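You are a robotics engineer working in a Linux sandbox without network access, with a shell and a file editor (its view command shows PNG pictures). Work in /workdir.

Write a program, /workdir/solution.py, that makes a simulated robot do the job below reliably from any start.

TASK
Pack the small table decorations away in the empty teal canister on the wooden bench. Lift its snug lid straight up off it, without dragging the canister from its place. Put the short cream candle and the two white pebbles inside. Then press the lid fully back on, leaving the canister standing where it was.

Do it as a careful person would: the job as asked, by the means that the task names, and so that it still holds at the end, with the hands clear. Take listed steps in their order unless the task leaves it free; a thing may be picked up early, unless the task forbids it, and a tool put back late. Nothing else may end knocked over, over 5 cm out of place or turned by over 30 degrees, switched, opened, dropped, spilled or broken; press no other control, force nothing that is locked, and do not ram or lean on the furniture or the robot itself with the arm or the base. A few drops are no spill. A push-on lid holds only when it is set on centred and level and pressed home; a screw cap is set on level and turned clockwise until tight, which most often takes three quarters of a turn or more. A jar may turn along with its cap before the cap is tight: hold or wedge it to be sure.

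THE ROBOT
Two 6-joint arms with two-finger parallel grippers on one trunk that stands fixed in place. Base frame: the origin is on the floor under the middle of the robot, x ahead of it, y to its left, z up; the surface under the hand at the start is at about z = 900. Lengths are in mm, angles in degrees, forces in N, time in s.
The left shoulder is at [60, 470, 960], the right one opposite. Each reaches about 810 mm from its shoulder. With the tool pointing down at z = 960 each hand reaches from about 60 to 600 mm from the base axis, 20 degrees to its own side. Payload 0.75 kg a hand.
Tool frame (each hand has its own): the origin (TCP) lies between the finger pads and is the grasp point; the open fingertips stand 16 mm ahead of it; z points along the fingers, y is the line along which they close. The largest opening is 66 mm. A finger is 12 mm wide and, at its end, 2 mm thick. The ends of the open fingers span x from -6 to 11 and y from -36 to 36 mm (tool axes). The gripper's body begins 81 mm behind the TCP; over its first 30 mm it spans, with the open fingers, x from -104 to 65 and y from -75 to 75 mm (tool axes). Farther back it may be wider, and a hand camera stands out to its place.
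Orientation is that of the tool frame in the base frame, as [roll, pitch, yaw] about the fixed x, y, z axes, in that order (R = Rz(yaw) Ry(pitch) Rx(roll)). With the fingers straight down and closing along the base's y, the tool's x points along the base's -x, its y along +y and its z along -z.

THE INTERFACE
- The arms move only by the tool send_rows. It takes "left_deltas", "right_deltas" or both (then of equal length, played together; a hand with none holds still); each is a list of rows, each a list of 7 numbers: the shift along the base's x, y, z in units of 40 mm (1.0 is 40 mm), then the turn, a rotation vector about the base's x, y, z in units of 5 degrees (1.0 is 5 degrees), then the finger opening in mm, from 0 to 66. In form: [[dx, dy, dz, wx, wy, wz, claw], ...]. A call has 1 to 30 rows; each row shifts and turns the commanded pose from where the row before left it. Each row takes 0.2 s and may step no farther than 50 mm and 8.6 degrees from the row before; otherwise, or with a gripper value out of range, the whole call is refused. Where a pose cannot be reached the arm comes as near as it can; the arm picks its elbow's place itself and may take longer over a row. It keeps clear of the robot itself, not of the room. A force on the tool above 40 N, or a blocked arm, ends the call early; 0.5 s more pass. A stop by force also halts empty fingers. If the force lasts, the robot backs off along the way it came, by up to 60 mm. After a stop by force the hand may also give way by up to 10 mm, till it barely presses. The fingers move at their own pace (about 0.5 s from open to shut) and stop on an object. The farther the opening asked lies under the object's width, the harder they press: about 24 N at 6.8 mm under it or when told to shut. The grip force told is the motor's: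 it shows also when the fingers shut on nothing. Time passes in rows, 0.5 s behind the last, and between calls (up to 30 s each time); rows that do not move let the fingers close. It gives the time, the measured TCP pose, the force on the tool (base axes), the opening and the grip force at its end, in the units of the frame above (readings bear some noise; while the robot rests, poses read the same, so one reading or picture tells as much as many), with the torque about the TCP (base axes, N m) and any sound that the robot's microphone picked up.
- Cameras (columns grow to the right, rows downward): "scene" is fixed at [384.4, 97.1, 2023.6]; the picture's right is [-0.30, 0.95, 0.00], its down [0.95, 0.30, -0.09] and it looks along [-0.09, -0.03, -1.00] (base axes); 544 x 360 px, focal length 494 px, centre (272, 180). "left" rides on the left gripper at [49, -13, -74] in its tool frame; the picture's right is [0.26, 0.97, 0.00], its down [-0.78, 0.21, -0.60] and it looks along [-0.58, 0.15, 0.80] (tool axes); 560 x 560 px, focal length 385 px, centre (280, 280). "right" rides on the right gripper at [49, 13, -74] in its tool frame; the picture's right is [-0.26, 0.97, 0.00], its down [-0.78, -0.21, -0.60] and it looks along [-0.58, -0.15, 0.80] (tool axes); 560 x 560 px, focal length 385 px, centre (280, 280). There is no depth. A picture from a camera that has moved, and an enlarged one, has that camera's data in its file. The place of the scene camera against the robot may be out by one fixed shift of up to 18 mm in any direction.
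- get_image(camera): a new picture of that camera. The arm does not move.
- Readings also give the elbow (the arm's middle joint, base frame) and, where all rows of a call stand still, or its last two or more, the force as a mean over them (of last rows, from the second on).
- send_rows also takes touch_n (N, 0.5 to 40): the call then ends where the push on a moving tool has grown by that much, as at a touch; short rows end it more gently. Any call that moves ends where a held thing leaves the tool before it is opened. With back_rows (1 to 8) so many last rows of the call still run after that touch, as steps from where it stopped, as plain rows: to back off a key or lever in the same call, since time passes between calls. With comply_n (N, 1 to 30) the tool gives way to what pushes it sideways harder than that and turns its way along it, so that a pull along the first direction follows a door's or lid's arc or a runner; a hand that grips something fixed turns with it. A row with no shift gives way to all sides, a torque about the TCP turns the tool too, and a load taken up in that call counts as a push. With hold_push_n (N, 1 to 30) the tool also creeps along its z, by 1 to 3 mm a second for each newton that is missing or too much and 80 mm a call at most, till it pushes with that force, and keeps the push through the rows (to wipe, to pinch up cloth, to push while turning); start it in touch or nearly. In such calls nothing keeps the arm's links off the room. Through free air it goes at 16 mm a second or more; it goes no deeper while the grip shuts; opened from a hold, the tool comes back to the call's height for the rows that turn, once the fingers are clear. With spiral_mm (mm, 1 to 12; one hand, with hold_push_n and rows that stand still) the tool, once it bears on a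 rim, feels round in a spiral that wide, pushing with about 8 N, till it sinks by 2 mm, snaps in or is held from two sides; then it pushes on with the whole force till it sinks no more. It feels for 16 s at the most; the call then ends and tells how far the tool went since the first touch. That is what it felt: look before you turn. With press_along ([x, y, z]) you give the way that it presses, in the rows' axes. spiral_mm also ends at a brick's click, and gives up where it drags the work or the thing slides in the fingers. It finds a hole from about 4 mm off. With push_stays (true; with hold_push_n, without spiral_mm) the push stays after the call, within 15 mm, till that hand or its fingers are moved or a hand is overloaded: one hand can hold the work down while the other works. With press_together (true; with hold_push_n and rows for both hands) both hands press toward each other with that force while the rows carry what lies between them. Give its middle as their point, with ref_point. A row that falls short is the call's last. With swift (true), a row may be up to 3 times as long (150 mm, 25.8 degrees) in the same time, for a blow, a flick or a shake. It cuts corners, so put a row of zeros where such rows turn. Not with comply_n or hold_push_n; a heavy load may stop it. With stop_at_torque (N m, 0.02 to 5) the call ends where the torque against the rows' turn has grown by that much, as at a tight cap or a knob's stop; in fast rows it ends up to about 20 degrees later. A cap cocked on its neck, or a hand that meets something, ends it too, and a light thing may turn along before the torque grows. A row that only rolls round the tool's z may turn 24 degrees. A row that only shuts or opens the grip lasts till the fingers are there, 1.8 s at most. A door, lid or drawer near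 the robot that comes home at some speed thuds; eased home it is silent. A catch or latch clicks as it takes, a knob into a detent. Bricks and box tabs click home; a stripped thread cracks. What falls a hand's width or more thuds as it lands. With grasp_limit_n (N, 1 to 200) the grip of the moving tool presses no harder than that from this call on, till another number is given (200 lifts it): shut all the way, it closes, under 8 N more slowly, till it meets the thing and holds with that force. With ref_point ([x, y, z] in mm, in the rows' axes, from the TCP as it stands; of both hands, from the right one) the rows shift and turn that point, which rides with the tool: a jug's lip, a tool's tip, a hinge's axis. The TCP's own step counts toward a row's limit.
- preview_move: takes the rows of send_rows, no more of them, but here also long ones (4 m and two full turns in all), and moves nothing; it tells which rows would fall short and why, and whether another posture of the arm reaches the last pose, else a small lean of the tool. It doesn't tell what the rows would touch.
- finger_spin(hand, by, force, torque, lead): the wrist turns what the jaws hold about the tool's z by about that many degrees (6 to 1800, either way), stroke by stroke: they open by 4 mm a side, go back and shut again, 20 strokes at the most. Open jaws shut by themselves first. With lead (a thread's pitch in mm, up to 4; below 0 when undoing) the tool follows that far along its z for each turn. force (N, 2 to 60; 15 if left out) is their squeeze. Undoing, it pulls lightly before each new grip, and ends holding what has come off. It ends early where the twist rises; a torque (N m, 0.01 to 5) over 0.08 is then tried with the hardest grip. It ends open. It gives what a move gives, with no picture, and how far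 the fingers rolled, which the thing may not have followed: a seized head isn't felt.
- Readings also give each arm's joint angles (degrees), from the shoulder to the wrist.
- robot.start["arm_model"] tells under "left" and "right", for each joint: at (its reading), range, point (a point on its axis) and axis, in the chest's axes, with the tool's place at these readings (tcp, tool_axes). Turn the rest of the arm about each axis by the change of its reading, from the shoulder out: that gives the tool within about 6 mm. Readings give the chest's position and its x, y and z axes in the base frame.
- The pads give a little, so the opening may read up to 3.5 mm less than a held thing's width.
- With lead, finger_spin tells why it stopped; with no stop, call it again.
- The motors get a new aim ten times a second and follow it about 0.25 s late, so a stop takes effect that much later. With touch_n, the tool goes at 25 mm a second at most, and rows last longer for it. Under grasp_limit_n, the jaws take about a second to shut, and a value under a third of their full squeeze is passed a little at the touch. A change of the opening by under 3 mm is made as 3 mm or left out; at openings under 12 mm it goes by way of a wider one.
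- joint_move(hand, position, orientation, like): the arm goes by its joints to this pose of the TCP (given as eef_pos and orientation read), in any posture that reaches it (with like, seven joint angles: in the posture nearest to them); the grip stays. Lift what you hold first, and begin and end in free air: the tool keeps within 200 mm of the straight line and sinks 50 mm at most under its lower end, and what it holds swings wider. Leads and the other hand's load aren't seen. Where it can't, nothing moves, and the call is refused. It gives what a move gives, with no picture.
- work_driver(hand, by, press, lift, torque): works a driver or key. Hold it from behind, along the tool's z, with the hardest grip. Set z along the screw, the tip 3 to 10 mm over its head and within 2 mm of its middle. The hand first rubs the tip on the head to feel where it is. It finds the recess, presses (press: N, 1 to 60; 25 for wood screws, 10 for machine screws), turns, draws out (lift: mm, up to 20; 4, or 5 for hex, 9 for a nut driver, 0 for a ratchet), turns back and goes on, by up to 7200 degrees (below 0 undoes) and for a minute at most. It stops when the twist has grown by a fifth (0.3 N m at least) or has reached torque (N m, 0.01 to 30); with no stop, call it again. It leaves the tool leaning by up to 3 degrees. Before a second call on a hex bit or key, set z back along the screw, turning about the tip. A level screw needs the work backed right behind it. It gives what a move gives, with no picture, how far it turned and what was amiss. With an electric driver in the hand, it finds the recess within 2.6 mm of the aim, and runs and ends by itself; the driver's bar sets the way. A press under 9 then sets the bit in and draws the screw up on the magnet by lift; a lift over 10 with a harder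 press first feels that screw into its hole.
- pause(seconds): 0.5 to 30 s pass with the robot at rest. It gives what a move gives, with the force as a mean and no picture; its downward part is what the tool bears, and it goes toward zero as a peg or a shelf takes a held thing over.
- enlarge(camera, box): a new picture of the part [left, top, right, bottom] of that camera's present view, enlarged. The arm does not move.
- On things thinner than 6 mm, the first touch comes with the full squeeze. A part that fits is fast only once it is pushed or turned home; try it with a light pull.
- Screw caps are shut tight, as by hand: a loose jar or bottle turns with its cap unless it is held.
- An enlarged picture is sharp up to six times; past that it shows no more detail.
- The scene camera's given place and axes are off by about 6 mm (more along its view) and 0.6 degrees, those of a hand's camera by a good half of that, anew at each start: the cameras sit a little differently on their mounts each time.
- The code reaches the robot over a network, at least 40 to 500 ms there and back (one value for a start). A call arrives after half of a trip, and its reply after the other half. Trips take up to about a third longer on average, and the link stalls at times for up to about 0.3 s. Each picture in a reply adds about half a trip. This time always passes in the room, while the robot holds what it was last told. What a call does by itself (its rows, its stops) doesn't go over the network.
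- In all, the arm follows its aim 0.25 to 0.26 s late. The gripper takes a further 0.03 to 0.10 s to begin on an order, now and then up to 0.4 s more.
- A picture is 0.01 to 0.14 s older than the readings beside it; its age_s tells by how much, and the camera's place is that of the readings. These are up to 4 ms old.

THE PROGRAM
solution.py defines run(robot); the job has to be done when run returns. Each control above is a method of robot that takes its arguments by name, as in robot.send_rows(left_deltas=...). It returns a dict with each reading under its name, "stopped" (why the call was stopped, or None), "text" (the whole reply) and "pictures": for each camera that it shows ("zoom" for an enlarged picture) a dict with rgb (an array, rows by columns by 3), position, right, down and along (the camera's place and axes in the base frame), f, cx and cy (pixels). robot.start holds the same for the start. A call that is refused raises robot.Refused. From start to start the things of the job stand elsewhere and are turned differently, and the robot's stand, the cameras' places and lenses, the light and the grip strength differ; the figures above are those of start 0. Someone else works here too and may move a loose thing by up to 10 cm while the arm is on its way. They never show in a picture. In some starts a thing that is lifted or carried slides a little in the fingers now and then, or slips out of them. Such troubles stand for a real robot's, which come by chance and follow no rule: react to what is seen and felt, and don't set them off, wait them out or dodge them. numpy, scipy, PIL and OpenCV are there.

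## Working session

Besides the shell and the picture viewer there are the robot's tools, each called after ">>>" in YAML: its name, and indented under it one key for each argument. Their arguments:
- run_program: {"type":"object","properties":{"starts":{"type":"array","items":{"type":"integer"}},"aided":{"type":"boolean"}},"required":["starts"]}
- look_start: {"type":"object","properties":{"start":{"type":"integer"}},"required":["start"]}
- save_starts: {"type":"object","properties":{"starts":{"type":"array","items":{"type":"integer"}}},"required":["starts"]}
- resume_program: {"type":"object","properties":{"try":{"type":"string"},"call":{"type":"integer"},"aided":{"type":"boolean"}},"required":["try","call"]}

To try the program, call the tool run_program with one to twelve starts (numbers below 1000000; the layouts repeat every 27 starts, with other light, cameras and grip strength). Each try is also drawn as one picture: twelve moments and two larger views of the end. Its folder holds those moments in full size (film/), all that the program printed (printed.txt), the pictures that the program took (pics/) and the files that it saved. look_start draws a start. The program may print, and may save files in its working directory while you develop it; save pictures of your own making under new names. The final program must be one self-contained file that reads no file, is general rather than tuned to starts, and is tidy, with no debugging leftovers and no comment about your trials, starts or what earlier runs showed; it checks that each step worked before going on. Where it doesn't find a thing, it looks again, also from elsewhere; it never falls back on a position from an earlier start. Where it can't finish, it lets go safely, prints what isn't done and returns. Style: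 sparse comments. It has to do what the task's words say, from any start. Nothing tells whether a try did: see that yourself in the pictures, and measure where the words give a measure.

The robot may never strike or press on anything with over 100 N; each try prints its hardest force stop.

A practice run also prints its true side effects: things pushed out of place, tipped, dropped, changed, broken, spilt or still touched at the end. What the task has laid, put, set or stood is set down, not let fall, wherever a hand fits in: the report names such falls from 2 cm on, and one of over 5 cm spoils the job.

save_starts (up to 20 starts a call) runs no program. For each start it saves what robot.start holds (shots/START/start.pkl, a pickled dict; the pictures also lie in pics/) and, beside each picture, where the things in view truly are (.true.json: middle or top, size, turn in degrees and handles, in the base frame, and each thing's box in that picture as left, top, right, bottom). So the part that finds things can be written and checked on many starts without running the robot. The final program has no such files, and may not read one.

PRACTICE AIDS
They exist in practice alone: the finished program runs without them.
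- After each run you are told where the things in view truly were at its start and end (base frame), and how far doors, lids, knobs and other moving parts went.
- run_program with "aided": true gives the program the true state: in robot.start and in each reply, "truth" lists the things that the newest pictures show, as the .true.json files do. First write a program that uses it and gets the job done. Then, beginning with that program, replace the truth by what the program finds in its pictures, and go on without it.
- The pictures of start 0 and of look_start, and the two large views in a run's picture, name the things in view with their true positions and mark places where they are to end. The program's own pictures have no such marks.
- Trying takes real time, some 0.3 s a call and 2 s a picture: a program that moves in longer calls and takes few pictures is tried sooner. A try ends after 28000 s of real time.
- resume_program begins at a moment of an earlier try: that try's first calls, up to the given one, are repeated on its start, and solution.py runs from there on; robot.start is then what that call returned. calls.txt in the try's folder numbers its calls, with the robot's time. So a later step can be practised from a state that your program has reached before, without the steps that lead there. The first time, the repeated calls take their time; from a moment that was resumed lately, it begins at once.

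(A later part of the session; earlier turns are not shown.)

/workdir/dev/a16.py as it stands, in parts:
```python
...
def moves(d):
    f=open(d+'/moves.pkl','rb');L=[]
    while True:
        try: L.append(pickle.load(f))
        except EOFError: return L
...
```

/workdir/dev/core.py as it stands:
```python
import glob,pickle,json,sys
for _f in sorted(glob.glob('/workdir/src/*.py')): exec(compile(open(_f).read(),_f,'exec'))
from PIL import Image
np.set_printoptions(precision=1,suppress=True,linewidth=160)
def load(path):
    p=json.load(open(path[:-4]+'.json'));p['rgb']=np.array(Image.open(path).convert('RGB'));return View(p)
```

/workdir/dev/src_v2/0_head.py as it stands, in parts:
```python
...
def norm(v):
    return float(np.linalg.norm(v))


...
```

```bash
cd /workdir && cat src/6_job.py; cat dev/dbg.py
```

```text
SURE = {"canister": 0.5, "lid": 0.6, "candle": 0.7, "pebble": 0.8}
# How far each hand should lean to take each kind; the left one has farther to reach afterwards.
LEAN = {"right": {"candle": 27.0, "pebble": 10.0}, "left": {"candle": 30.0, "pebble": 25.0}}
LEAST_LEAN = {"right": -15.0, "left": 10.0}
# Costs of a plan beyond which the other hand is asked.
AWKWARD_GRASP, AWKWARD_ENTRY = 4.0, 14.5
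SETBACKS = 10


class Job:
    def __init__(self, robot):
        self.scene = Overhead(robot)
        self.left, self.right = self.arms = Arm(robot, "left"), Arm(robot, "right")
        self.plan = self.canister = self.lid = self.candle_inside = None
        self.items, self.wanted = [], ["candle", "pebble", "pebble"]
        self.sealed = False

    def do(self):
        for arm in self.arms:
            self.park(arm)
        self.scene.set_height()
        bench = Bench(self.scene.tiles())
        for arm in self.arms:
            arm.bench = bench
            arm.look()
        setbacks, remembered = 0, []
        while not self.sealed:
            try:
                self.let_go()
                self.survey(remembered)
                if self.lid.on_canister:
                    self.uncover()
                elif self.wanted:
                    self.pack()
                else:
                    self.cover()
                remembered = self.plan.things
            except Setback as setback:
                setbacks, remembered = setbacks + 1, []
                if setbacks > SETBACKS:
                    raise
                print(f"Trying again: {setback}.")

    def lid_fast(self):
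        """The lid pops as it comes loose and snaps as it takes hold."""
        return self.right.heard.rfind("snap") >= self.right.heard.rfind("pop")

    def undone(self):
        return [f"a {kind} is not in the canister" for kind in self.wanted] + [
            "the lid is not pressed back on"] * (not self.sealed)

    # Finding things

    def views(self):
        """Pictures of the bench: from above first, then from the hands."""
        yield self.scene.whole
        yield self.scene.look()
        for arm in self.arms:
            arm.grip = OPEN
            for toward, distance in ((65, 460), (45, 500), (22, 400), (-10, 300)):
                p = at_height(SHOULDER[arm.side] + distance * heading(arm.inward * toward), 1140)
                arm.move(*arm.backed(p, tool_axes(arm.inward * toward)))
                yield arm.look()
            self.park(arm)

    def find(self, kind, count, others, remembered):
        """Up to count things of a kind, away from the others. Remembered ones make up for any hidden from above."""
        found = []

        def wanted(thing):
            foot = at_height(thing.p, BENCH_Z)[None]
            return len(found) < count and all(gap_to(foot, other) > 0 for other in others + found)

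        for view in self.views() if count else ():
            for thing in filter(wanted, spot(view, kind)):
                if view is self.scene.whole and thing.match < 0.9:
                    thing = fit(self.scene.close_up(thing), thing, 8)
                if thing.match > SURE[kind]:
                    found.append(thing)
            for thing in filter(wanted, [thing for thing in remembered if thing.kind == kind]):
                found.append(thing)
            if len(found) == count:
                break
        for arm in self.arms:
            self.park(arm)
        return found

    def survey(self, remembered):
        self.scene.look()
        things = self.find("lid", 1, [], remembered)
        if not things:
            raise Setback("the lid is not to be seen")
        if things[0].on_canister:
            things.append(Thing("canister", at_height(things[0].p, BENCH_Z)))
        else:
            things += self.find("canister", 1, things, remembered)
        if len(things) < 2:
            raise Setback("the canister is not to be seen")
        for kind in ("candle", "pebble"):
            things += self.find(kind, self.wanted.count(kind), things, remembered)
        self.lid, self.canister, *items = things
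        # What slipped away over the open canister and is nowhere on the bench has fallen in.
        for item in self.items:
            gone = self.wanted.count(item.kind) > sum(seen.kind == item.kind for seen in items)
            if gone and apart(item.p, self.canister.p) < 75 and item.p[2] > BENCH_Z + 70:
                self.note_packed(item)
        self.items = items
        self.plan = self.plan or Planner(self.scene.whole, things, self.arms)
        self.plan.things = things

    def note_packed(self, item):
        self.wanted.remove(item.kind)
        if item.kind == "candle":
            self.candle_inside = item

    def sight(self, arm, thing):
        """Measures a thing anew with the hand's camera; gives how far it was from where it was thought to be."""
        view = arm.look()
        if arm.load:
            view.hide(arm.load.points())
        rise = 2.5 * (thing.kind != "pebble")
        seen = fit(view, thing, 12, rise)
        if seen.match < 0.8:
            known = [other for other in self.plan.things if other is not thing and other.kind == thing.kind]
            for other in spot(view, thing.kind, rise):
                near = apart(other.p, thing.p) < 130 and all(apart(other.p, k.p) > 20 for k in known)
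                if near and other.match > seen.match + 0.1:
                    seen = other
        if seen.match < 0.5:
            raise Setback(f"the {thing.kind} is not where it was")
        shift = apart(seen.p, thing.p)
        thing.become(seen)
        return shift

    def sight_load(self, arm):
        """Measures how the load sits in the fingers."""
        if arm.load.kind != "pebble":
            view = arm.look()
            seen = max(fit(view, arm.load, 3, 2, 2), fit(view, arm.load, 8, 4, 6), key=lambda thing: thing.match)
            if seen.match > 0.6:
                arm.note_hold(seen)

    # Moving things

    def travel(self, arm, p, axes):
        while self.plan.gap(arm.body(arm.p, arm.axes, arm.width)) < 1 and arm.p[2] < BENCH_Z + 220:
            arm.move(*arm.backed(arm.p + UP * 20, arm.axes), step=7)
        arm.follow(self.plan.route(arm, p, axes))

    def park(self, arm):
        p = arm.calibration.shoulder + PARKED
        if norm(arm.p - p) > 60 and self.plan:
            self.travel(arm, p, tool_axes(0))
        elif norm(arm.p - p) > 60:
            arm.move(p, tool_axes(0))

    def let_go(self):
        """Sets down what is still held and takes both hands away."""
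        for arm in self.arms:
            if arm.load:
                self.put_down(arm, self.plan.place(arm, arm.load.p, lambda thing: apart(thing.p, arm.load.p) / 50))
            self.park(arm)

    def pick(self, arm, thing, lean, least=-15.0):
        arm.grip, axes, shift = OPEN, None, np.inf
        for distance in (120, 55, 55, 55, 55):
            grasp = self.plan.grasp(arm, thing, lean, least, axes)
            if grasp.cost == np.inf:
                raise Setback(f"the {arm.side} hand cannot get at the {thing.kind}")
            if shift < 5:
                break
            axes = grasp.axes
            self.travel(arm, *self.plan.vantage(arm, grasp.p, axes, distance))
            shift = max(self.sight(arm, thing), distance - 55)
        else:
            raise Setback(f"the {thing.kind} does not stay in place")
        p, axes = grasp.p, grasp.axes
        span = np.ptp(thing.solids()[-1] @ axes[:, 1])
        arm.grip = min(span + 22, OPEN)
        self.travel(arm, p - 32 * axes[:, 2], axes)
        if arm.lower(p, axes):
            arm.set_grip(0)
        if not 0.6 * span < arm.width < span + 8:
            arm.set_grip(span + 22)
            arm.move(arm.p - 45 * axes[:, 2], axes)
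            raise Setback(f"the fingers missed the {thing.kind}")
        off = (thing.p - arm.p) @ arm.axes[:, 1]
        arm.load, arm.plumb = thing, thing.axes.T @ UP
        arm.note_hold(replace(thing, p=thing.p - off * arm.axes[:, 1], on_canister=False))
        held = arm.p
        for height in (15, 28, 42) if thing.kind == "lid" else (25,):
            arm.move(*arm.backed(held + UP * height, axes), step=4)

    def put_down(self, arm, place):
        if place.cost == np.inf:
            raise Setback(f"there is no room for the {arm.load.kind}")
        self.travel(arm, place.p + UP * 24, place.axes)
        site = place.p + place.axes @ arm.hold.p
        self.sight_load(arm)
        axes = arm.levelled(tool_bearing(place.axes))
        arm.lower(arm.standing(site, axes) - UP, axes, step=4)
        arm.relax()
        thing = arm.load
        arm.release(arm.width + 18)
        thing.p = thing.p + UP * (BENCH_Z - thing.points()[:, 2].min())
        arm.move(*arm.backed(arm.p - 45 * axes[:, 2], axes), step=10)

    # The steps of the job

    def uncover(self):
        arm = self.right
        self.pick(arm, self.lid, 0.0, 0.0)
        if self.lid_fast():
            arm.lower(arm.p + self.canister.p + UP * LID_SEAT - self.lid.p, arm.axes, step=4)
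            arm.release(OPEN)
            raise Setback("the lid did not come off")
        aside = self.canister.p + [0, -190, 0]
        self.put_down(arm, self.plan.place(arm, aside, lambda lid: apart(lid.p, aside) / 40))

    def pack(self):
        """Packs one item. Where the left hand cannot reach into the canister, it leaves the item for the right one."""
        if not self.items:
            raise Setback(f"a {self.wanted[0]} is not to be seen")

        def leans(arm, thing):
            return LEAN[arm.side][thing.kind], LEAST_LEAN[arm.side]

        def cost(arm, thing):
            return self.plan.grasp(arm, thing, *leans(arm, thing)).cost + AWKWARD_GRASP * (arm is self.left)

        first = [item for item in self.items if item.kind == self.items[0].kind]
        arm, item = min(product(self.arms, first), key=lambda choice: cost(*choice))
        self.pick(arm, item, *leans(arm, item))
        self.sight_load(arm)
        if arm is self.left and self.plan.way_in(arm, self.canister, self.candle_inside).cost > AWKWARD_ENTRY:
            self.put_down(arm, self.plan.place(arm, self.canister.p * [1, 0, 1], lambda left: cost(self.right, left)))
            self.park(arm)
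            arm = self.right
            self.pick(arm, item, *leans(arm, item))
            self.sight_load(arm)
        self.put_in(arm)

    def put_in(self, arm):
        item, canister, shift = arm.load, self.canister, np.inf
        for _ in range(4):
            way = self.plan.way_in(arm, canister, self.candle_inside)
            if way.cost == np.inf:
                raise Setback("the hand cannot get into the canister")
            under = min((arm.hold.points() @ way.axes[2]).min(), -20)
            entry = arm.backed(at_height(canister.p - way.axes @ arm.hold.p, BENCH_Z + CAN_HEIGHT + 16 - under), way.axes)
            if shift < 6:
                break
            self.travel(arm, *self.plan.vantage(arm, entry[0] - 60 * heading(tool_bearing(way.axes)), way.axes, 0))
            shift = self.sight(arm, canister)
        else:
            raise Setback("the canister does not stay in place")
        self.travel(arm, *entry)
        halfway = arm.backed(way.p + UP * 25, way.axes)
        arm.move(*halfway, step=6)
        if not arm.lower(way.p, way.axes, step=5) and item.p[2] > BENCH_Z + CAN_HEIGHT - 12:
            raise Setback(f"the {item.kind} does not go into the canister")
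        held = arm.width
        for _ in range(3):
            arm.release(held + 7)
            arm.set_grip(held - 12)
            if arm.width < held - 8:
                break
            # It lies on the others, still between the fingers.
            arm.set_grip(held + 7)
            arm.move(*arm.backed(arm.p + UP * 10, way.axes), step=5)
        self.note_packed(item)
        self.items.remove(item)
        self.plan.things.remove(item)
        arm.move(*halfway, step=8)
        arm.move(*entry, step=10)

    def cover(self):
        arm, canister = self.right, self.canister
        press = self.plan.grasp(arm, Thing("lid", canister.p + UP * (LID_SEAT + 5)), 0.0, 0.0)
        if press.cost == np.inf:
            raise Setback("the canister is out of reach")
        lean = float(slant(press.axes[:, 2]))
        for distance in (60, 30):
            self.travel(arm, *arm.backed(press.p, press.axes, distance))
            self.sight(arm, canister)
        self.pick(arm, self.lid, lean, lean)
        seat = canister.p + UP * LID_SEAT
        toward = tool_bearing(press.axes)
        self.travel(arm, seat + UP * 36 - arm.levelled(toward) @ arm.hold.p, arm.levelled(toward))
        for nudge in ((0, 0), (0, 0), (3, 0), (-3, 0), (0, 3), (0, -3)):
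            self.sight_load(arm)
            axes = arm.levelled(toward)
            p = seat + axes @ ([*nudge, 0] - arm.hold.p)
            arm.move(p + UP * 28, axes, step=5)
            if arm.lower(p + UP * 5, axes, step=3):
                break
            arm.move(p + UP * 30, axes, step=5)
        else:
            raise Setback("the lid does not go over the rim")
        # The fingers open under the push and end it on the lid's top, so that they cannot pull the lid loose again.
        for force in arm.pushes():
            if self.lid_fast() and arm.load:
                arm.release(arm.width + 16)
            elif self.lid_fast() and force >= 10:
                break
        arm.relax()
        arm.release(OPEN)
        arm.move(*arm.backed(arm.p, axes, 50), step=8)
        if not self.lid_fast():
            raise Setback("the lid did not snap on")
        self.lid.on_canister = True
        self.sight(arm, self.lid)
        self.sealed = True


def run(robot):
    job = Job(robot)
    for stage in (job.do, job.let_go):
        try:
            stage()
        except (Setback, robot.Refused) as trouble:
            print(f"Stopped: {trouble}.")
    print(f"Not done: {'; '.join(job.undone())}." if job.undone() else "The decorations are packed and the lid is on.")


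# ---------------- development tracing (not in the final program)
import time as _t, os as _os
np.set_printoptions(precision=1, suppress=True, linewidth=200)
_T = {'t': 0, 'n': 0}
def _wrap(cls, name, show):
    f = getattr(cls, name)
    def g(self, *a, **k):
        try:
            r = f(self, *a, **k)
        except Setback as e:
            print('   !!', name, e); raise
        s = show(self, r, *a, **k)
        if s: print('%6.1f' % _T['t'], name, s)
        return r
    setattr(cls, name, g)
def _th(t): return '%s%s %s m%.2f' % (t.kind, '~' if t.lying() else '', t.p, t.match) + (' yaw%.0f sz%s' % (bearing(t.axes[:, 0]) % 180, (t.size * [38, 27, 21])[:2]) if t.kind == 'pebble' else '')
def _ch(arm, c): return 'c%.1f p%s swing%.0f lean%.0f' % (c.cost, c.p, tool_bearing(c.axes) - arm.facing(c.p), slant(c.axes[:, 2]) * np.sign(c.axes[2, 0] * -1 + 1e-9))
_rd = Arm.read
def _read(self, reply):
    _T['t'] = reply['time']; _T['reply'] = reply
    _rd(self, reply)
    h = [l for l in reply['text'].splitlines() if l.startswith('heard')]
    if h or reply['stopped']: print('%6.1f' % _T['t'], '   >>', h, reply['stopped'] or '', 'p', self.p, 'w', self.width)
    open('trace.txt', 'a').write('%6.1f %s p%s F%s w%.1f lean%.1f way%s bias%s %s\n' % (_T['t'], self.side[0], self.p, np.array(reply[self.side + '_force']), self.width, slant(self.axes[:, 2]), self.way.astype(int), self.bias, h or ''))
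    if 'pushes' in _T: _T['pushes'].append('%.1f' % self.p[2])
Arm.read = _read
_lw = Arm.lower
def _lower(self, p, axes, **k):
    _T['pushes'] = []
    try: r = _lw(self, p, axes, **k)
    finally: print('%6.1f' % _T['t'], '   lower to', p, 'off', self.p - p, ' '.join(_T.pop('pushes')))
    return r
Arm.lower = _lower
_pr = Arm.pushes
def _pushes(self):
    p = self.p
    for f in _pr(self):
        print('%6.1f' % _T['t'], '   push %.0f moved' % f, self.p - p, 'lid z', self.load.p[2] if self.load else '')
        yield f
Arm.pushes = _pushes
_fo = Arm.follow
def _follow(self, path):
    b = self.bias; _fo(self, path)
    import pickle
    pickle.dump(dict(side=self.side, n=len(path), goal=inverse(self.side, *self.calibration.as_read(*path[-1])), q=self.q, way=self.way, bias=b, err=self.p - path[-1][0], load=self.load and self.load.kind, t=_T['t']), open('moves.pkl', 'ab'))
Arm.follow = _follow
def _draw(view, t, name):
    im = view.rgb.copy(); im[view.clear == 0] = im[view.clear == 0] // 2 + np.array([0, 0, 70], np.uint8)
    for s in t.solids():
        cv2.polylines(im, [np.round(np.clip(silhouette(view, s)[0], -3000, 3000) * 16).astype(np.int32)], True, (255, 0, 255), 1, cv2.LINE_AA, 4)
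    _T['n'] += 1
    cv2.putText(im, '%s %.2f t%.0f' % (t.kind, t.match, _T['t']), (5, 30), 0, 0.6, (255, 0, 0), 2)
    cv2.imwrite('fit%03d_%s.jpg' % (_T['n'], name), im[..., ::-1])
    import pickle
    pickle.dump((view.picture['f'], view.picture['cx'], view.picture['cy'], cv2.imencode('.png', view.rgb)[1], view.position, view.axes, np.packbits(view.clear), t.kind, t.p, t.axes, t.size), open('fit%03d.pkl' % _T['n'], 'wb'))
_lk = Arm.look
def _look(self):
    p, n = self.p.copy(), self.calibration.sightings
    v = _lk(self); _T['view'] = v
    _T['look'] = 'reg%s' % (self.p - p) if self.calibration.sightings > n else 'NOREG'
    return v
Arm.look = _look
_sg = Job.sight
def _sight(self, arm, thing):
    p = thing.p.copy()
    try: return _sg(self, arm, thing)
    finally:
        _draw(_T['view'], thing, thing.kind); print('%6.1f' % _T['t'], '  sight#%d' % _T['n'], arm.side, _th(thing), 'd', thing.p - p, _T['look'])
Job.sight = _sight
_sl = Job.sight_load
def _sight_load(self, arm):
    t = arm.load; p, a = t.p.copy(), t.axes.copy(); h = arm.hold
    _sl(self, arm)
    if t.kind != 'pebble':
        _draw(_T['view'], t, 'held'); print('%6.1f' % _T['t'], '  held#%d' % _T['n'], _th(t), 'dhold', arm.hold.p - h.p, 'tilt', rotvec(arm.hold.axes @ h.axes.T), 'SAME' if arm.hold is h else '', _T['look'])
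Job.sight_load = _sight_load
_wrap(Job, 'survey', lambda s, r, *a: ' | '.join(_th(t) for t in s.plan.things))
_wrap(Job, 'pick', lambda s, r, arm, thing, *a: '%s %s w%.1f %s' % (arm.side, thing.kind, arm.width, _ch(arm, Choice(0, arm.p, arm.axes))))
_wrap(Planner, 'place', lambda s, r, arm, *a: _ch(arm, r))
_wrap(Planner, 'way_in', lambda s, r, arm, can, c: _ch(arm, r) + ' item%s' % (arm.carried(r.p, r.axes).p - can.p))
_wrap(Overhead, 'set_height', lambda s, r: str(s.shift))
_wrap(Arm, 'set_grip', lambda s, r, w: '%.0f -> %.1f z%.1f' % (w, s.width, s.p[2]))
_run = run
def run(robot):
    t0 = _t.process_time()
    _run(robot)
    print('END t', _T['t'], 'cpu %.0f' % (_t.process_time() - t0))
```

```bash
cd /workdir && ls runs | tail -20; grep -n -E "sight#|Trying|way_in|held#|pick|place" runs/020_start6/printed.txt | cut -c1-190 | head -60
```

```text
017_start3
017_start8
018_start0
018_start1
018_start15
018_start3
019_start0
019_start1
019_start3
019_start4
019_start6
019_start9
020_start14
020_start17
020_start6
020_start7
020_start8
020_start9
021_start0
021_start17
3:  14.1   sight#1 right lid [ 368.1  -22.8 1022.4] m0.96 d [0.1 0.5 1.4] reg[ 1.5 -9.6  6.1]
4:  17.1   sight#2 right lid [ 368.   -22.9 1022.9] m0.95 d [-0.  -0.2  0.5] reg[ 0.4 -0.9 -1.7]
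8:  32.8 pick right lid w19.6 c0.0 p[ 366.3  -25.3 1115.6] swing0 lean21
9:  32.8 place c0.0 p[ 366.5 -214.5  949.8] swing-0 lean20
10:  38.3   held#3 lid [ 368.8 -214.1  918.6] m0.93 dhold [-0.3 -0.2 -0.5] tilt [-0.1  0.2  0. ]  reg[ 0.7 -1.3 -4.4]
14:  61.6   sight#4 left candle [439.9  81.3 931.5] m0.99 d [-0.9 -0.2  1.5] reg[-6.8 -6.5 -4.4]
15:  64.3   sight#5 left candle [439.9  81.4 931.5] m1.00 d [-0.   0.1 -0. ] reg[ 0.5 -0.9 -0.3]
18:  77.2 pick left candle w42.4 c0.0 p[436.4  83.  988.7] swing-20 lean30
19:  77.2   held#6 candle [437.1  80.9 955.3] m0.99 dhold [ 0.  -0.2  0.9] tilt [-0.1 -2.   0. ]  NOREG
20:  77.2 way_in c7.5 p[ 358.5  -42.5 1022. ] swing-58 lean28 item[-10.8 -20.2  88.6]
21:  77.2 way_in c7.5 p[ 358.5  -42.5 1022. ] swing-58 lean28 item[-10.8 -20.2  88.6]
22:  83.5   sight#7 left canister [368.6 -23.1 900. ] m1.00 d [0. 0. 0.] reg[ 1.9 -2.   1.9]
23:Trying again: the canister is not where it was.
24:  83.5 place c1.7 p[421.7  85.4 963.4] swing-20 lean28
25:  91.4   held#8 candle [421.6  83.5 953.7] m1.00 dhold [ 0.2 -0.   0. ] tilt [ 0.  -0.5 -0. ]  reg[-0.2  0.   0.2]
29: 119.3   sight#9 left candle [426.   82.9 931.9] m1.00 d [-0.5 -0.   1.9] reg[-0.2  0.1 -0.3]
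30: 122.2   sight#10 left candle [425.3  82.8 931.5] m1.00 d [-0.6 -0.1 -0.4] reg[ 0. -0.  0.]
33: 135.0 pick left candle w42.4 c0.0 p[421.5  85.1 988.4] swing-20 lean30
34: 135.0   held#11 candle [422.3  83.1 956.1] m1.00 dhold [ 0.3 -0.   0.3] tilt [-0.3 -2.   0.2]  NOREG
35: 135.0 way_in c7.6 p[ 358.5  -42.5 1022. ] swing-58 lean28 item[-10.8 -20.6  89.6]
36: 135.0 way_in c7.6 p[ 358.5  -42.5 1022. ] swing-58 lean28 item[-10.8 -20.6  89.6]
37: 141.7   sight#12 left canister [368.6 -23.1 900. ] m1.00 d [0. 0. 0.] reg[-0.   0.   0.1]
38:Trying again: the canister is not where it was.
39: 141.7 place c1.7 p[418.8  88.4 962.4] swing-20 lean28
40: 148.8   held#13 candle [419.   85.7 953.6] m1.00 dhold [ 0.1 -0.  -0. ] tilt [ 0.1 -0.3 -0. ]  reg[-0.1 -0.1 -0.1]
44: 177.0   sight#14 left candle [418.   86.8 932.2] m1.00 d [-1.  -0.   2.2] reg[-0.1  0.2 -0.3]
45: 179.8   sight#15 left candle [418.3  86.9 931.8] m1.00 d [ 0.3  0.1 -0.5] reg[-0.2  0.  -0.1]
48: 192.9 pick left candle w42.8 c0.0 p[414.7  89.7 987.7] swing-10 lean30
49: 192.9   held#16 candle [416.7  86.6 955.9] m0.99 dhold [ 0.1 -0.2  0.7] tilt [ 0.  -1.6 -0. ]  NOREG
50: 192.9 way_in c7.4 p[ 358.5  -42.5 1022. ] swing-58 lean28 item[-11.5 -21.7  90.1]
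51: 192.9 way_in c7.4 p[ 358.5  -42.5 1022. ] swing-58 lean28 item[-11.5 -21.7  90.1]
52: 199.3   sight#17 left canister [367.7 -23.8 902.1] m0.53 d [-0.9 -0.7  2.1] reg[0.1 0.1 0.1]
53: 199.3 way_in c7.7 p[ 357.5  -43.2 1024.1] swing-58 lean28 item[-11.5 -21.7  90.1]
58: 236.4   sight#18 right pebble [276.6 115.4 910.5] m1.00 yaw60 sz[41.2 30.8] d [1.1 1.1 0. ] reg[-0.9 -0.2 -1.5]
59: 239.1   sight#19 right pebble [276.4 115.1 910.5] m1.00 yaw61 sz[41.1 30.9] d [-0.2 -0.3  0. ] reg[0.  0.3 0.3]
62: 251.6 pick right pebble w28.3 c0.0 p[276.5 113.9 947.1] swing-10 lean25
63: 251.6 way_in c11.8 p[ 381.1   -4.7 1005.1] swing0 lean24 item[12.5 18.9 94.1]
64: 256.5   sight#20 right canister [367.4 -23.2 902.1] m0.98 d [-1.3  0.1  2.1] reg[ 0.  -0.1  0.3]
65: 256.5 way_in c12.0 p[ 379.7   -4.5 1007.2] swing0 lean24 item[12.5 19.  94.1]
70: 288.7   sight#21 left pebble [355.3  93.6 910.5] m0.80 yaw54 sz[39.9 26.1] d [-0.  0.  0.] reg[ 1.8 -0.8  0.5]
71: 291.3   sight#22 left pebble [355.1  93.  910.5] m0.69 yaw55 sz[39.1 26.4] d [-0.3 -0.6  0. ] reg[ 0.1  0.1 -0.2]
74: 304.3 pick left pebble w23.9 c0.0 p[355.2  92.9 945.4] swing-80 lean25
75: 304.3 way_in c11.1 p[392.5 -27.9 995.4] swing43 lean32 item[26.5 -5.8 86. ]
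76: 304.3 way_in c11.1 p[392.5 -27.9 995.4] swing43 lean32 item[26.5 -5.8 86. ]
77: 313.0   sight#23 left canister [367.2 -22.7 901.6] m0.98 d [-1.1 -0.2  1.6] reg[-1.2  0.1  0.5]
78: 313.0 way_in c11.3 p[391.4 -28.  997. ] swing43 lean32 item[26.5 -5.8 86. ]
83: 344.6   sight#24 right canister [367.3 -23.  902.5] m1.00 d [-0.9 -0.5  2.5] reg[-0.1 -0.  -0. ]
84: 346.6   sight#25 right canister [367.2 -22.9 902.7] m1.00 d [-0.1  0.1  0.2] reg[-0.1 -0.  -0.1]
85: 351.1   sight#26 right lid [ 368.4 -212.4  898.9] m0.96 d [ 0.3  1.6 -1.1] reg[ 0.2 -0.4  0.4]
86: 353.6   sight#27 right lid [ 368.  -214.   899.7] m0.96 d [-0.4 -1.6  0.8] reg[0.2 0.2 0. ]
89: 368.5 pick right lid w19.8 c0.0 p[ 367.1 -215.   990.9] swing10 lean20
90: 373.6   held#28 lid [ 365.4  -22.6 1056.9] m0.92 dhold [-0.5 -0.4  0.4] tilt [-0.   0.2  0. ]  reg[-0.  -0.1 -0.1]
100: 395.6   sight#29 right lid [ 367.6  -22.3 1022.8] m0.95 d [-0.3  0.3 -0.2] reg[-0.  -0.1 -0.1]
```

```bash
cd /workdir && grep -n -E "Trying|>>|!!|pick|survey" runs/020_start9/printed.txt | cut -c1-230 | head -70
```

```text
2:   0.0 survey lid [ 486.6 -152.5 1021. ] m0.99 | canister [ 486.6 -152.5  900. ] m0.00 | candle [584.9 212.1 930. ] m0.91 | pebble [535.8  54.1 910.5] m1.00 yaw96 sz[35.5 29.5] | pebble [453.6  73.9 910.5] m1.00 yaw156 sz[37.5 2
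7:  23.2    >> ['heard: pop']  p [ 486.4 -150.  1083.1] w 19.6
8:  26.1 pick right lid w19.6 c0.0 p[ 487.3 -152.  1112.5] swing0 lean21
13:  46.4 survey lid [ 485.7 -342.6  900.2] m0.88 | canister [ 486.2 -150.8  900. ] m0.92 | candle [584.9 212.1 930. ] m0.92 | pebble [535.8  54.1 910.5] m1.00 yaw96 sz[35.5 29.5] | pebble [453.6  73.9 910.5] m1.00 yaw156 sz[37.5 
18:  68.0 pick left candle w42.6 c0.0 p[581.1 212.2 985. ] swing10 lean29
29: 112.9 pick right candle w42.6 c0.0 p[446.1  -2.  984.2] swing-21 lean25
32: 115.5    >> [] stopped in row 5 (right hand): the held thing left the tool; the commanded pose is now the measured one p [ 445.5   -3.8 1039.3] w 0.0
33:Trying again: the candle slipped out of the fingers.
34: 139.4 survey lid [ 485.9 -342.1  900. ] m0.87 | canister [ 486.2 -150.8  900. ] m0.91 | candle [453.7  -7.2 930. ] m0.93 | pebble [535.8  54.1 910.5] m1.00 yaw97 sz[35.5 29.5] | pebble [453.6  73.8 910.5] m1.00 yaw156 sz[37.4 
39: 163.0    >> [] stopped in row 7 (right hand): the held thing left the tool; the commanded pose is now the measured one p [451.8  -9.7 986. ] w 0.0
40:   !! pick the candle slipped out of the fingers
41:Trying again: the candle slipped out of the fingers.
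42: 187.0 survey lid [ 485.7 -341.5  900. ] m0.91 | canister [ 486.2 -150.8  900. ] m0.92 | candle [455.4   6.8 930. ] m0.94 | pebble [535.9  54.1 910.5] m1.00 yaw97 sz[35.5 29.4] | pebble [453.5  74.  910.5] m1.00 yaw157 sz[37.2 
47: 208.6    >> [] stopped in row 7 (right hand): the held thing left the tool; the commanded pose is now the measured one p [453.6   4.2 985.7] w 0.8
48:   !! pick the candle slipped out of the fingers
49:Trying again: the candle slipped out of the fingers.
50: 210.5    >> [] stopped in row 4 (right hand): the held thing left the tool; the commanded pose is now the measured one p [ 454.8    4.6 1028.1] w 0.0
51:Trying again: the right arm was stopped: stopped in row 4 (right hand): the held thing left the tool; the commanded pose is now the measured one.
52: 233.4 survey lid [ 486.  -342.1  900. ] m0.89 | canister [ 486.3 -150.8  900. ] m0.90 | candle [449.    6.3 930. ] m0.93 | pebble [535.9  54.1 910.5] m1.00 yaw97 sz[35.5 29.4] | pebble [453.5  73.9 910.5] m1.00 yaw156 sz[37.1 
57: 254.3 pick right candle w42.6 c0.0 p[448.1   4.4 988.4] swing-20 lean27
65: 283.1 survey lid [ 486.  -342.1  900. ] m0.89 | canister [ 486.1 -150.7  900. ] m0.92 | pebble [535.8  54.1 910.5] m1.00 yaw96 sz[35.5 29.5] | pebble [453.6  73.9 910.5] m1.00 yaw156 sz[37.4 26.1]
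70: 302.7 pick left pebble w24.0 c0.0 p[454.9  74.9 947.6] swing20 lean25
79: 347.3 pick right pebble w24.1 c0.0 p[410.5 -21.3 947. ] swing30 lean11
86: 376.0 survey lid [ 486.  -342.1  900. ] m0.89 | canister [ 486.6 -150.6  900. ] m0.79 | pebble [535.8  54.1 910.5] m1.00 yaw97 sz[35.4 29.5]
91: 396.6 pick left pebble w29.1 c0.0 p[537.6  54.7 951.6] swing-30 lean25
100: 441.8 pick right pebble w28.1 c0.0 p[407.1 -16.  944. ] swing40 lean12
107: 470.7 survey lid [ 486.  -342.1  900. ] m0.89 | canister [ 486.6 -150.7  900. ] m0.79
114: 499.3 pick right lid w19.9 c0.0 p[ 486.9 -341.7  992.6] swing-10 lean20
117: 513.9    >> ['heard: snap']  p [ 484.2 -153.4 1074. ] w 19.9
```

```bash
cd /workdir && sed -n 14,64p runs/020_start9/printed.txt | cut -c1-200; awk '$1>150 && $1<166' runs/020_start9/trace.txt | cut -c1-200
```

```text
  53.7   sight#4 left candle [583.4 211.4 932.4] m1.00 d [-1.5 -0.6  2.4] reg[ 1.3 -2.2 -2.3]
  56.6   sight#5 left candle [583.9 211.5 931.9] m1.00 d [ 0.5  0.  -0.5] reg[ 0.9 -0.6  0.7]
  64.5    lower to [581.  212.3 964.4] off [ 0.3 -1.1  0.6] 989.6 982.3 981.5 976.0 972.5 973.4 965.0
  65.9 set_grip 0 -> 42.6 z963.1
  68.0 pick left candle w42.6 c0.0 p[581.1 212.2 985. ] swing10 lean29
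  68.0   held#6 candle [583.6 212.  953.3] m1.00 dhold [-0.5  0.3  0.8] tilt [-0.4 -1.9  0.2]  reg[0.  0.2 0. ]
  68.0 way_in cinf p[ 488.7 -149.2 1028.3] swing-90 lean0 item[13.8  8.9 99.4]
  68.0 place c0.4 p[445.2   1.4 961.8] swing-0 lean28
  73.8   held#7 candle [444.9  -0.3 950.9] m1.00 dhold [ 0.1 -0.6  0.8] tilt [ 1.1  0.  -0.6]  reg[-0.9 -0.3  0.9]
  83.5    lower to [444.9   1.6 961.5] off [-0.4 -0.   1.4] 979.6 975.8 973.3 967.0 965.8 963.5 963.3 963.0 963.1 962.9
  85.7 set_grip 61 -> 60.8 z963.4
  99.6   sight#8 right candle [446.7  -0.6 931.7] m1.00 d [ 0.7 -0.6  1.7] reg[-0.9  1.1 -0.1]
 101.8   sight#9 right candle [446.8  -0.4 931.6] m0.97 d [ 0.1  0.2 -0.2] reg[ 0.  -0.1  0.1]
 109.5    lower to [445.   -1.5 964.3] off [-0.4  0.7 -1. ] 988.9 984.8 980.0 978.8 972.3 969.2 963.3
 110.9 set_grip 0 -> 42.6 z962.3
 112.9 pick right candle w42.6 c0.0 p[446.1  -2.  984.2] swing-21 lean25
 112.9   held#10 candle [448.2  -1.4 952.1] m1.00 dhold [-0.1 -0.2  0. ] tilt [ 0.4 -1.7 -0.2]  reg[ 0.3 -0.2 -1.4]
 112.9 way_in c7.9 p[ 505.7 -158.8 1021.6] swing-58 lean24 item[20.7 -8.6 90.8]
 115.5    >> [] stopped in row 5 (right hand): the held thing left the tool; the commanded pose is now the measured one p [ 445.5   -3.8 1039.3] w 0.0
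Trying again: the candle slipped out of the fingers.
 139.4 survey lid [ 485.9 -342.1  900. ] m0.87 | canister [ 486.2 -150.8  900. ] m0.91 | candle [453.7  -7.2 930. ] m0.93 | pebble [535.8  54.1 910.5] m1.00 yaw97 sz[35.5 29.5] | pebble [453.6  73.8 9
 147.9   sight#11 right candle [453.9  -7.9 931.2] m1.00 d [ 0.3 -0.7  1.2] reg[-0.6 -0.1  0.2]
 150.6   sight#12 right candle [454.   -8.3 930.9] m1.00 d [ 0.  -0.4 -0.4] reg[-0.1  0.2  0.1]
 158.7    lower to [451.   -8.8 963.4] off [-1.4  0.3 -0.6] 988.8 981.9 976.9 976.0 969.7 968.6 962.8
 160.1 set_grip 0 -> 42.6 z961.6
 163.0    >> [] stopped in row 7 (right hand): the held thing left the tool; the commanded pose is now the measured one p [451.8  -9.7 986. ] w 0.0
   !! pick the candle slipped out of the fingers
Trying again: the candle slipped out of the fingers.
 187.0 survey lid [ 485.7 -341.5  900. ] m0.91 | canister [ 486.2 -150.8  900. ] m0.92 | candle [455.4   6.8 930. ] m0.94 | pebble [535.9  54.1 910.5] m1.00 yaw97 sz[35.5 29.4] | pebble [453.5  74.  9
 194.8   sight#13 right candle [455.3   6.  931.7] m0.92 d [-0.1 -0.8  1.7] reg[-0.   0.   0.1]
 197.0   sight#14 right candle [455.2   6.  931.5] m0.93 d [-0.1  0.1 -0.2] reg[0. 0. 0.]
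 204.6    lower to [452.6   4.5 964. ] off [-0.8  0.4  0.2] 989.0 983.5 978.6 976.2 972.4 966.8 964.3
 206.0 set_grip 0 -> 42.6 z963.8
 208.6    >> [] stopped in row 7 (right hand): the held thing left the tool; the commanded pose is now the measured one p [453.6   4.2 985.7] w 0.8
   !! pick the candle slipped out of the fingers
Trying again: the candle slipped out of the fingers.
 210.5    >> [] stopped in row 4 (right hand): the held thing left the tool; the commanded pose is now the measured one p [ 454.8    4.6 1028.1] w 0.0
Trying again: the right arm was stopped: stopped in row 4 (right hand): the held thing left the tool; the commanded pose is now the measured one.
 233.4 survey lid [ 486.  -342.1  900. ] m0.89 | canister [ 486.3 -150.8  900. ] m0.90 | candle [449.    6.3 930. ] m0.93 | pebble [535.9  54.1 910.5] m1.00 yaw97 sz[35.5 29.4] | pebble [453.5  73.9 9
 240.9   sight#15 right candle [449.3   5.7 931.5] m1.00 d [ 0.3 -0.7  1.5] reg[-0.1 -0.   0. ]
 243.2   sight#16 right candle [449.    5.8 931.3] m0.92 d [-0.3  0.1 -0.3] reg[-0.  -0.   0.1]
 250.7    lower to [447.2   4.7 964. ] off [0.1 1.1 0.7] 990.1 985.2 979.5 975.0 972.1 968.1 964.7
 252.3 set_grip 0 -> 42.6 z964.5
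 254.3 pick right candle w42.6 c0.0 p[448.1   4.4 988.4] swing-20 lean27
 254.3   held#17 candle [450.    5.7 955.1] m1.00 dhold [-0.9 -0.2  1.1] tilt [ 0.5 -1.8 -0.3]  reg[-0.1 -0.1  0.4]
 254.3 way_in c7.7 p[ 505.7 -158.7 1021.6] swing-58 lean24 item[19.9 -8.4 87.8]
 260.3   sight#18 right canister [ 485.8 -151.5  903. ] m1.00 d [-0.5 -0.7  3. ] reg[-0.1  0.1 -0.2]
 260.3 way_in c8.0 p[ 505.2 -159.5 1024.6] swing-58 lean24 item[19.9 -8.4 87.8]
 271.7    lower to [ 505.2 -159.5 1024.6] off [-0.4  0.3 -2. ] 1046.7 1042.8 1035.3 1032.2 1027.6 1022.6
 273.1 set_grip 49 -> 49.5 z1021.8
 274.5 set_grip 30 -> 30.4 z1020.9
 150.6 r p[ 410.   -16.  1002.4] F[-12.1 -19.2  -3.6] w66.0 lean30.3 way[-1  1 -1  1 -1 -1] bias[ 0.2  0.3  1.1 -0.1 -0.6  0. ] 
 152.9 r p[434.3 -12.  991. ] F[-13.8 -20.4  -5.9] w66.0 lean30.3 way[-1  1 -1  1  1 -1] bias[ 0.1  0.5  0.8  0.1 -0.5 -0.1] 
 153.7 r p[436.6  -9.8 988.8] F[ -9.4 -13.   -2.1] w66.0 lean30.3 way[-1  1 -1  1 -1 -1] bias[-0.   0.8  0.3  0.3 -0.3 -0.2] 
 154.5 r p[438.5 -10.2 981.9] F[-1.5 -2.5  2.4] w66.0 lean29.9 way[-1  1  1  1 -1 -1] bias[-0.   0.7  0.7  0.2 -0.3 -0.1] 
 155.3 r p[441.6 -11.7 976.9] F[-0.3  1.4  4.7] w66.0 lean29.7 way[-1  1  1 -1 -1 -1] bias[-0.1  0.5  0.9  0.1 -0.4 -0. ] 
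 156.1 r p[444.4  -9.3 976. ] F[-13.6 -21.5  -4.4] w66.0 lean30.3 way[-1  1 -1 -1 -1 -1] bias[ 0.   0.5  0.8 -0.1 -0.5  0.1] 
 156.9 r p[445.  -10.1 969.7] F[2.  4.8 6.6] w66.0 lean30.2 way[-1  1  1  1 -1 -1] bias[ 0.   0.3  1.1  0.  -0.5  0.1] 
 157.9 r p[448.9  -9.4 968.6] F[-14.5 -21.5  -4.3] w66.0 lean29.9 way[-1  1 -1  1  1 -1] bias[-0.1  0.6  0.5  0.2 -0.2  0. ] 
 158.7 r p[449.6  -8.6 962.8] F[1.6 3.1 5.8] w66.0 lean29.8 way[-1  1  1  1 -1 -1] bias[-0.1  0.5  0.8  0.1 -0.5  0.1] 
 160.1 r p[449.9  -8.5 961.6] F[2.8 5.6 7.8] w42.6 lean29.8 way[-1  1  1  1 -1 -1] bias[-0.1  0.6  0.6  0.1 -0.4 -0. ] 
 163.0 r p[451.8  -9.7 986. ] F[-10.8 -16.6  -6.1] w0.0 lean29.9 way[-1  1 -1  1  1 -1] bias[-0.1  0.6  0.6  0.1 -0.4 -0. ] 
 164.3 r p[ 451.9   -9.  1024.4] F[ 0.2 -0.3 -7.7] w0.0 lean33.1 way[ 1 -1  1 -1 -1 -1] bias[0. 0. 0. 0. 0. 0.] 
```

```bash
cd /workdir && cat dev/a16.py; cat > dev/a17.py <<'E'
import sys,pickle,numpy as np
np.set_printoptions(precision=1,suppress=True,linewidth=200)
for d in sys.argv[1:]:
    f=open(d+'/moves.pkl','rb')
    while True:
        try: m=pickle.load(f)
        except EOFError: break
        if np.linalg.norm(m['err'])>8: print(d[5:],'t%.0f'%m['t'],m['side'],'n',m['n'],m['load'],'err',m['err'],'dq',m['q']-m['goal'],'way',m['way'].astype(int),'bias',m['bias'],'q',m['q'])
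E
python3 dev/a17.py runs/020_*
```

```text
from core import *
np.set_printoptions(precision=2,suppress=True)
def moves(d):
    f=open(d+'/moves.pkl','rb');L=[]
    while True:
        try: L.append(pickle.load(f))
        except EOFError: return L
if __name__=='__main__':
  for d in sys.argv[1:]:
    L=moves(d)
    for side in ('right','left'):
      for name,sel in (('step',lambda l:l['n']==1),('long',lambda l:l['n']>3)):
        M=[l for l in L if sel(l) and l['side']==side]
        if len(M)<4: continue
        E=np.array([l['err'] for l in M]); need=np.array([l['bias']+l['goal']-l['q'] for l in M]);W=np.array([l['way'] for l in M])
        print(d[-12:],side[0],name,len(M),'rms',np.sqrt((E**2).mean(0)),'max',abs(E).max(0),' need+',np.array([np.median(need[W[:,j]>0,j]) if (W[:,j]>0).any() else 0 for j in range(6)]),'need-',np.array([np.median(need[W[:,j]<0,j]) if (W[:,j]<0).any() else 0 for j in range(6)]))
020_start17 t76 left n 27 candle err [0.5 3.5 9.4] dq [-0.  -0.8 -0.5  0.9  0.3 -0.2] way [-1 -1  1  1 -1  1] bias [-0.  -0.6  0.5  0.3 -0.4 -0.4] q [-49.4  25.6  45.1 -21.4  92.5  56.2]
020_start17 t168 right n 6 None err [ 0.7  2.3 13.9] dq [ 0.1 -0.7 -1.1  0.1  0.4 -0.1] way [ 1 -1  1  1 -1 -1] bias [ 0.1 -0.2  0.6  0.  -0.7  0.2] q [46.2 43.5 43.8 -1.7 73.6 -1.8]
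020_start17 t169 right n 1 None err [ -0.2   0.4 -10.7] dq [ 0.1  1.1 -0.3 -0.1  0.3  0. ] way [ 1  1  1  1 -1 -1] bias [ 0.   0.2  1.3  0.  -0.9  0.1] q [46.2 45.1 43.5 -1.8 73.5 -1.7]
020_start6 t217 left n 4 None err [0.1 0.8 8.6] dq [ 0.  -0.3 -1.1  0.1  0.7 -1.2] way [ 1 -1 -1 -1  1 -1] bias [ 0.2 -0.3 -0.1 -1.   0.1  0.1] q [-50.5  35.5  42.1 -31.1  82.9  68.7]
020_start8 t91 left n 4 None err [ 0.4 -0.2  9.1] dq [ 0.  -0.5 -0.4  0.1 -0.1  0.6] way [-1 -1 -1  1 -1  1] bias [-0.2 -0.5  0.9  0.7 -1.  -0.4] q [-60.5  36.6  41.9  10.6  65.2 -21.2]
020_start9 t117 right n 3 None err [ 0.7 -0.5 17.4] dq [-0.2 -0.9 -1.   0.5 -0.  -0.3] way [-1 -1 -1  1 -1 -1] bias [0. 0. 0. 0. 0. 0.] q [ 53.8  35.2  42.1 -12.4  72.3  25.1]
020_start9 t164 right n 3 None err [ 0.1  0.7 18.3] dq [-0.  -1.  -1.2  0.2  0.3 -0.9] way [ 1 -1  1 -1 -1 -1] bias [0. 0. 0. 0. 0. 0.] q [ 56.9  40.8  41.5 -25.   75.8  49.7]
020_start9 t173 right n 38 None err [ 1.   0.8 11.3] dq [-0.8  0.4 -2.6  1.3  1.5  0.5] way [-1 -1  1  1  1 -1] bias [ 0.   0.6  0.7 -0.1 -0.2  0.2] q [  0.6 -17.5  87.2  -1.6 112.7   2.6]
020_start9 t220 right n 38 None err [-1.  -0.2 17.3] dq [-0.7 -0.2 -3.3  0.9  1.6 -0.4] way [-1 -1  1 -1  1 -1] bias [0. 0. 0. 0. 0. 0.] q [  0.7 -18.2  86.6  -2.  112.7   1.6]
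020_start9 t322 left n 29 None err [-1.1 -4.2 -9. ] dq [-0.4 -0.5  2.2 -0.8 -1.4 -0. ] way [ 1  1 -1  1  1 -1] bias [ 0.2 -0.5  1.4 -0.6 -0.7  0.5] q [ -1.9 -18.6  91.8   2.1 105.2   2.6]
020_start9 t447 right n 24 pebble err [ 0.9  1.  11. ] dq [-0.1  1.2 -4.2  0.6  2.4  1.4] way [ 1 -1  1 -1 -1 -1] bias [ 0.5  0.9  1.2 -1.6 -1.3  0.2] q [ 24.   33.1  38.6  20.8 103.3 -66.9]
```

```bash
cd /workdir && awk '$1>158 && $1<182' runs/020_start17/trace.txt | cut -c1-200; grep -E "^ *1[5-8][0-9]\.[0-9]" runs/020_start17/printed.txt | cut -c1-200
```

```text
 161.1 r p[ 439.7  -74.4 1075.6] F[20.7 19.2  9.7] w66.0 lean19.8 way[ 1 -1  1 -1 -1 -1] bias[ 0.1 -0.3  0.1 -0.2 -0.1  0.1] 
 162.1 r p[ 439.1  -73.5 1039.4] F[20.4 20.5  6.4] w66.0 lean19.9 way[ 1 -1  1 -1 -1 -1] bias[ 0.1 -0.3  0.1 -0.2 -0.1  0.1] 
 165.4 r p[465.7 -45.8 997.4] F[21.6 22.   6.7] w66.0 lean20.1 way[ 1 -1  1 -1 -1 -1] bias[ 0.1 -0.4  0.7 -0.2 -0.6  0.2] 
 168.0 r p[482.8 -26.1 965.4] F[13.6 12.9  4.3] w50.0 lean21.4 way[ 1 -1  1  1 -1 -1] bias[ 0.1 -0.2  0.6  0.  -0.7  0.2] 
 168.9 r p[483.4 -25.1 949.8] F[-13.8 -14.8  -1.3] w50.0 lean20.2 way[ 1  1  1  1 -1 -1] bias[ 0.   0.2  1.3  0.  -0.9  0.1] 
 169.8 r p[484.1 -24.2 948.4] F[ 9.6  8.6 -5.2] w50.0 lean20.5 way[ 1 -1  1  1 -1 -1] bias[ 0.  -0.5  1.5  0.1 -1.1  0.1] 
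 170.6 r p[485.5 -23.9 952. ] F[24.7 23.7  2.7] w50.0 lean21.2 way[ 1 -1  1 -1 -1 -1] bias[ 0.  -1.   1.6 -0.1 -1.1  0.2] 
 171.5 r p[484.8 -24.3 945.1] F[2.6 2.6 4.4] w50.0 lean21.0 way[ 1  1  1 -1 -1 -1] bias[ 0.  -0.9  1.6  0.  -1.   0.1] 
 172.3 r p[487.6 -25.4 944. ] F[-20.6 -20.6  -5. ] w50.0 lean20.7 way[-1  1 -1 -1  1 -1] bias[ 0.  -0.5  0.8  0.  -0.4  0.1] 
 173.2 r p[489.1 -20.6 938. ] F[-20.3 -21.7  -5.1] w50.0 lean20.7 way[ 1  1 -1 -1 -1 -1] bias[ 0.1 -0.2  0.6 -0.  -0.5  0.3] 
 174.0 r p[487.7 -21.1 933.2] F[18.2 17.6  0.9] w50.0 lean20.4 way[ 1 -1  1 -1 -1 -1] bias[ 0.1 -0.6  1.5 -0.  -0.9  0.2] 
 174.8 r p[487.9 -21.  923.1] F[-1.1 -1.7  4.5] w50.0 lean20.0 way[-1  1  1 -1 -1 -1] bias[ 0.1 -0.6  1.7 -0.  -1.1  0.2] 
 175.6 r p[491.1 -19.8 921.1] F[-20.8 -21.7  -2.3] w50.0 lean20.3 way[-1  1 -1  1 -1 -1] bias[-0.  -0.6  1.4  0.1 -0.8  0.1] 
 177.0 r p[491.7 -19.2 921.2] F[1.  2.5 3.6] w26.1 lean20.6 way[-1  1 -1  1 -1 -1] bias[-0.  -0.7  1.6  0.2 -0.8  0.1] 
 179.1 r p[491.4 -21.  946. ] F[ 0.7  2.3 -8.7] w26.1 lean21.0 way[-1 -1 -1  1  1 -1] bias[-0.  -0.7  1.6  0.2 -0.8  0.1] 
 152.0 survey lid [ 355.8 -220.2  900. ] m1.00 | canister [317.2 -30.2 900. ] m0.65 | pebble [490.1 -20.3 910.5] m1.00 yaw60 sz[37.4 25.8]
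 162.1   sight#11 right pebble [490.1 -19.9 910.5] m1.00 yaw60 sz[40.6 26.4] d [0.1 0.4 0. ] reg[ 0.   0.  -0.4]
 165.4   sight#12 right pebble [490.6 -19.8 910.5] m1.00 yaw60 sz[40.7 26.6] d [0.4 0.2 0. ] reg[-0.3 -0.1 -0.7]
 175.6    lower to [489.8 -20.6 921.4] off [ 1.3  0.8 -0.2] 949.8 948.4 952.0 945.1 944.0 938.0 933.2 923.1 921.1
 177.0 set_grip 0 -> 26.1 z921.2
 179.1 pick right pebble w26.1 c0.0 p[491.4 -21.  946. ] swing0 lean21
 179.1 way_in c11.3 p[ 329.7   -9.5 1000.8] swing0 lean28 item[12.5 20.9 90.1]
 185.0   sight#13 right canister [315.6 -28.6 902.1] m0.98 d [-1.6  1.6  2.1] reg[ 0.  -0.4 -0.5]
 185.0 way_in c11.5 p[ 328.    -7.8 1002.9] swing0 lean28 item[12.4 20.9 90.1]
```

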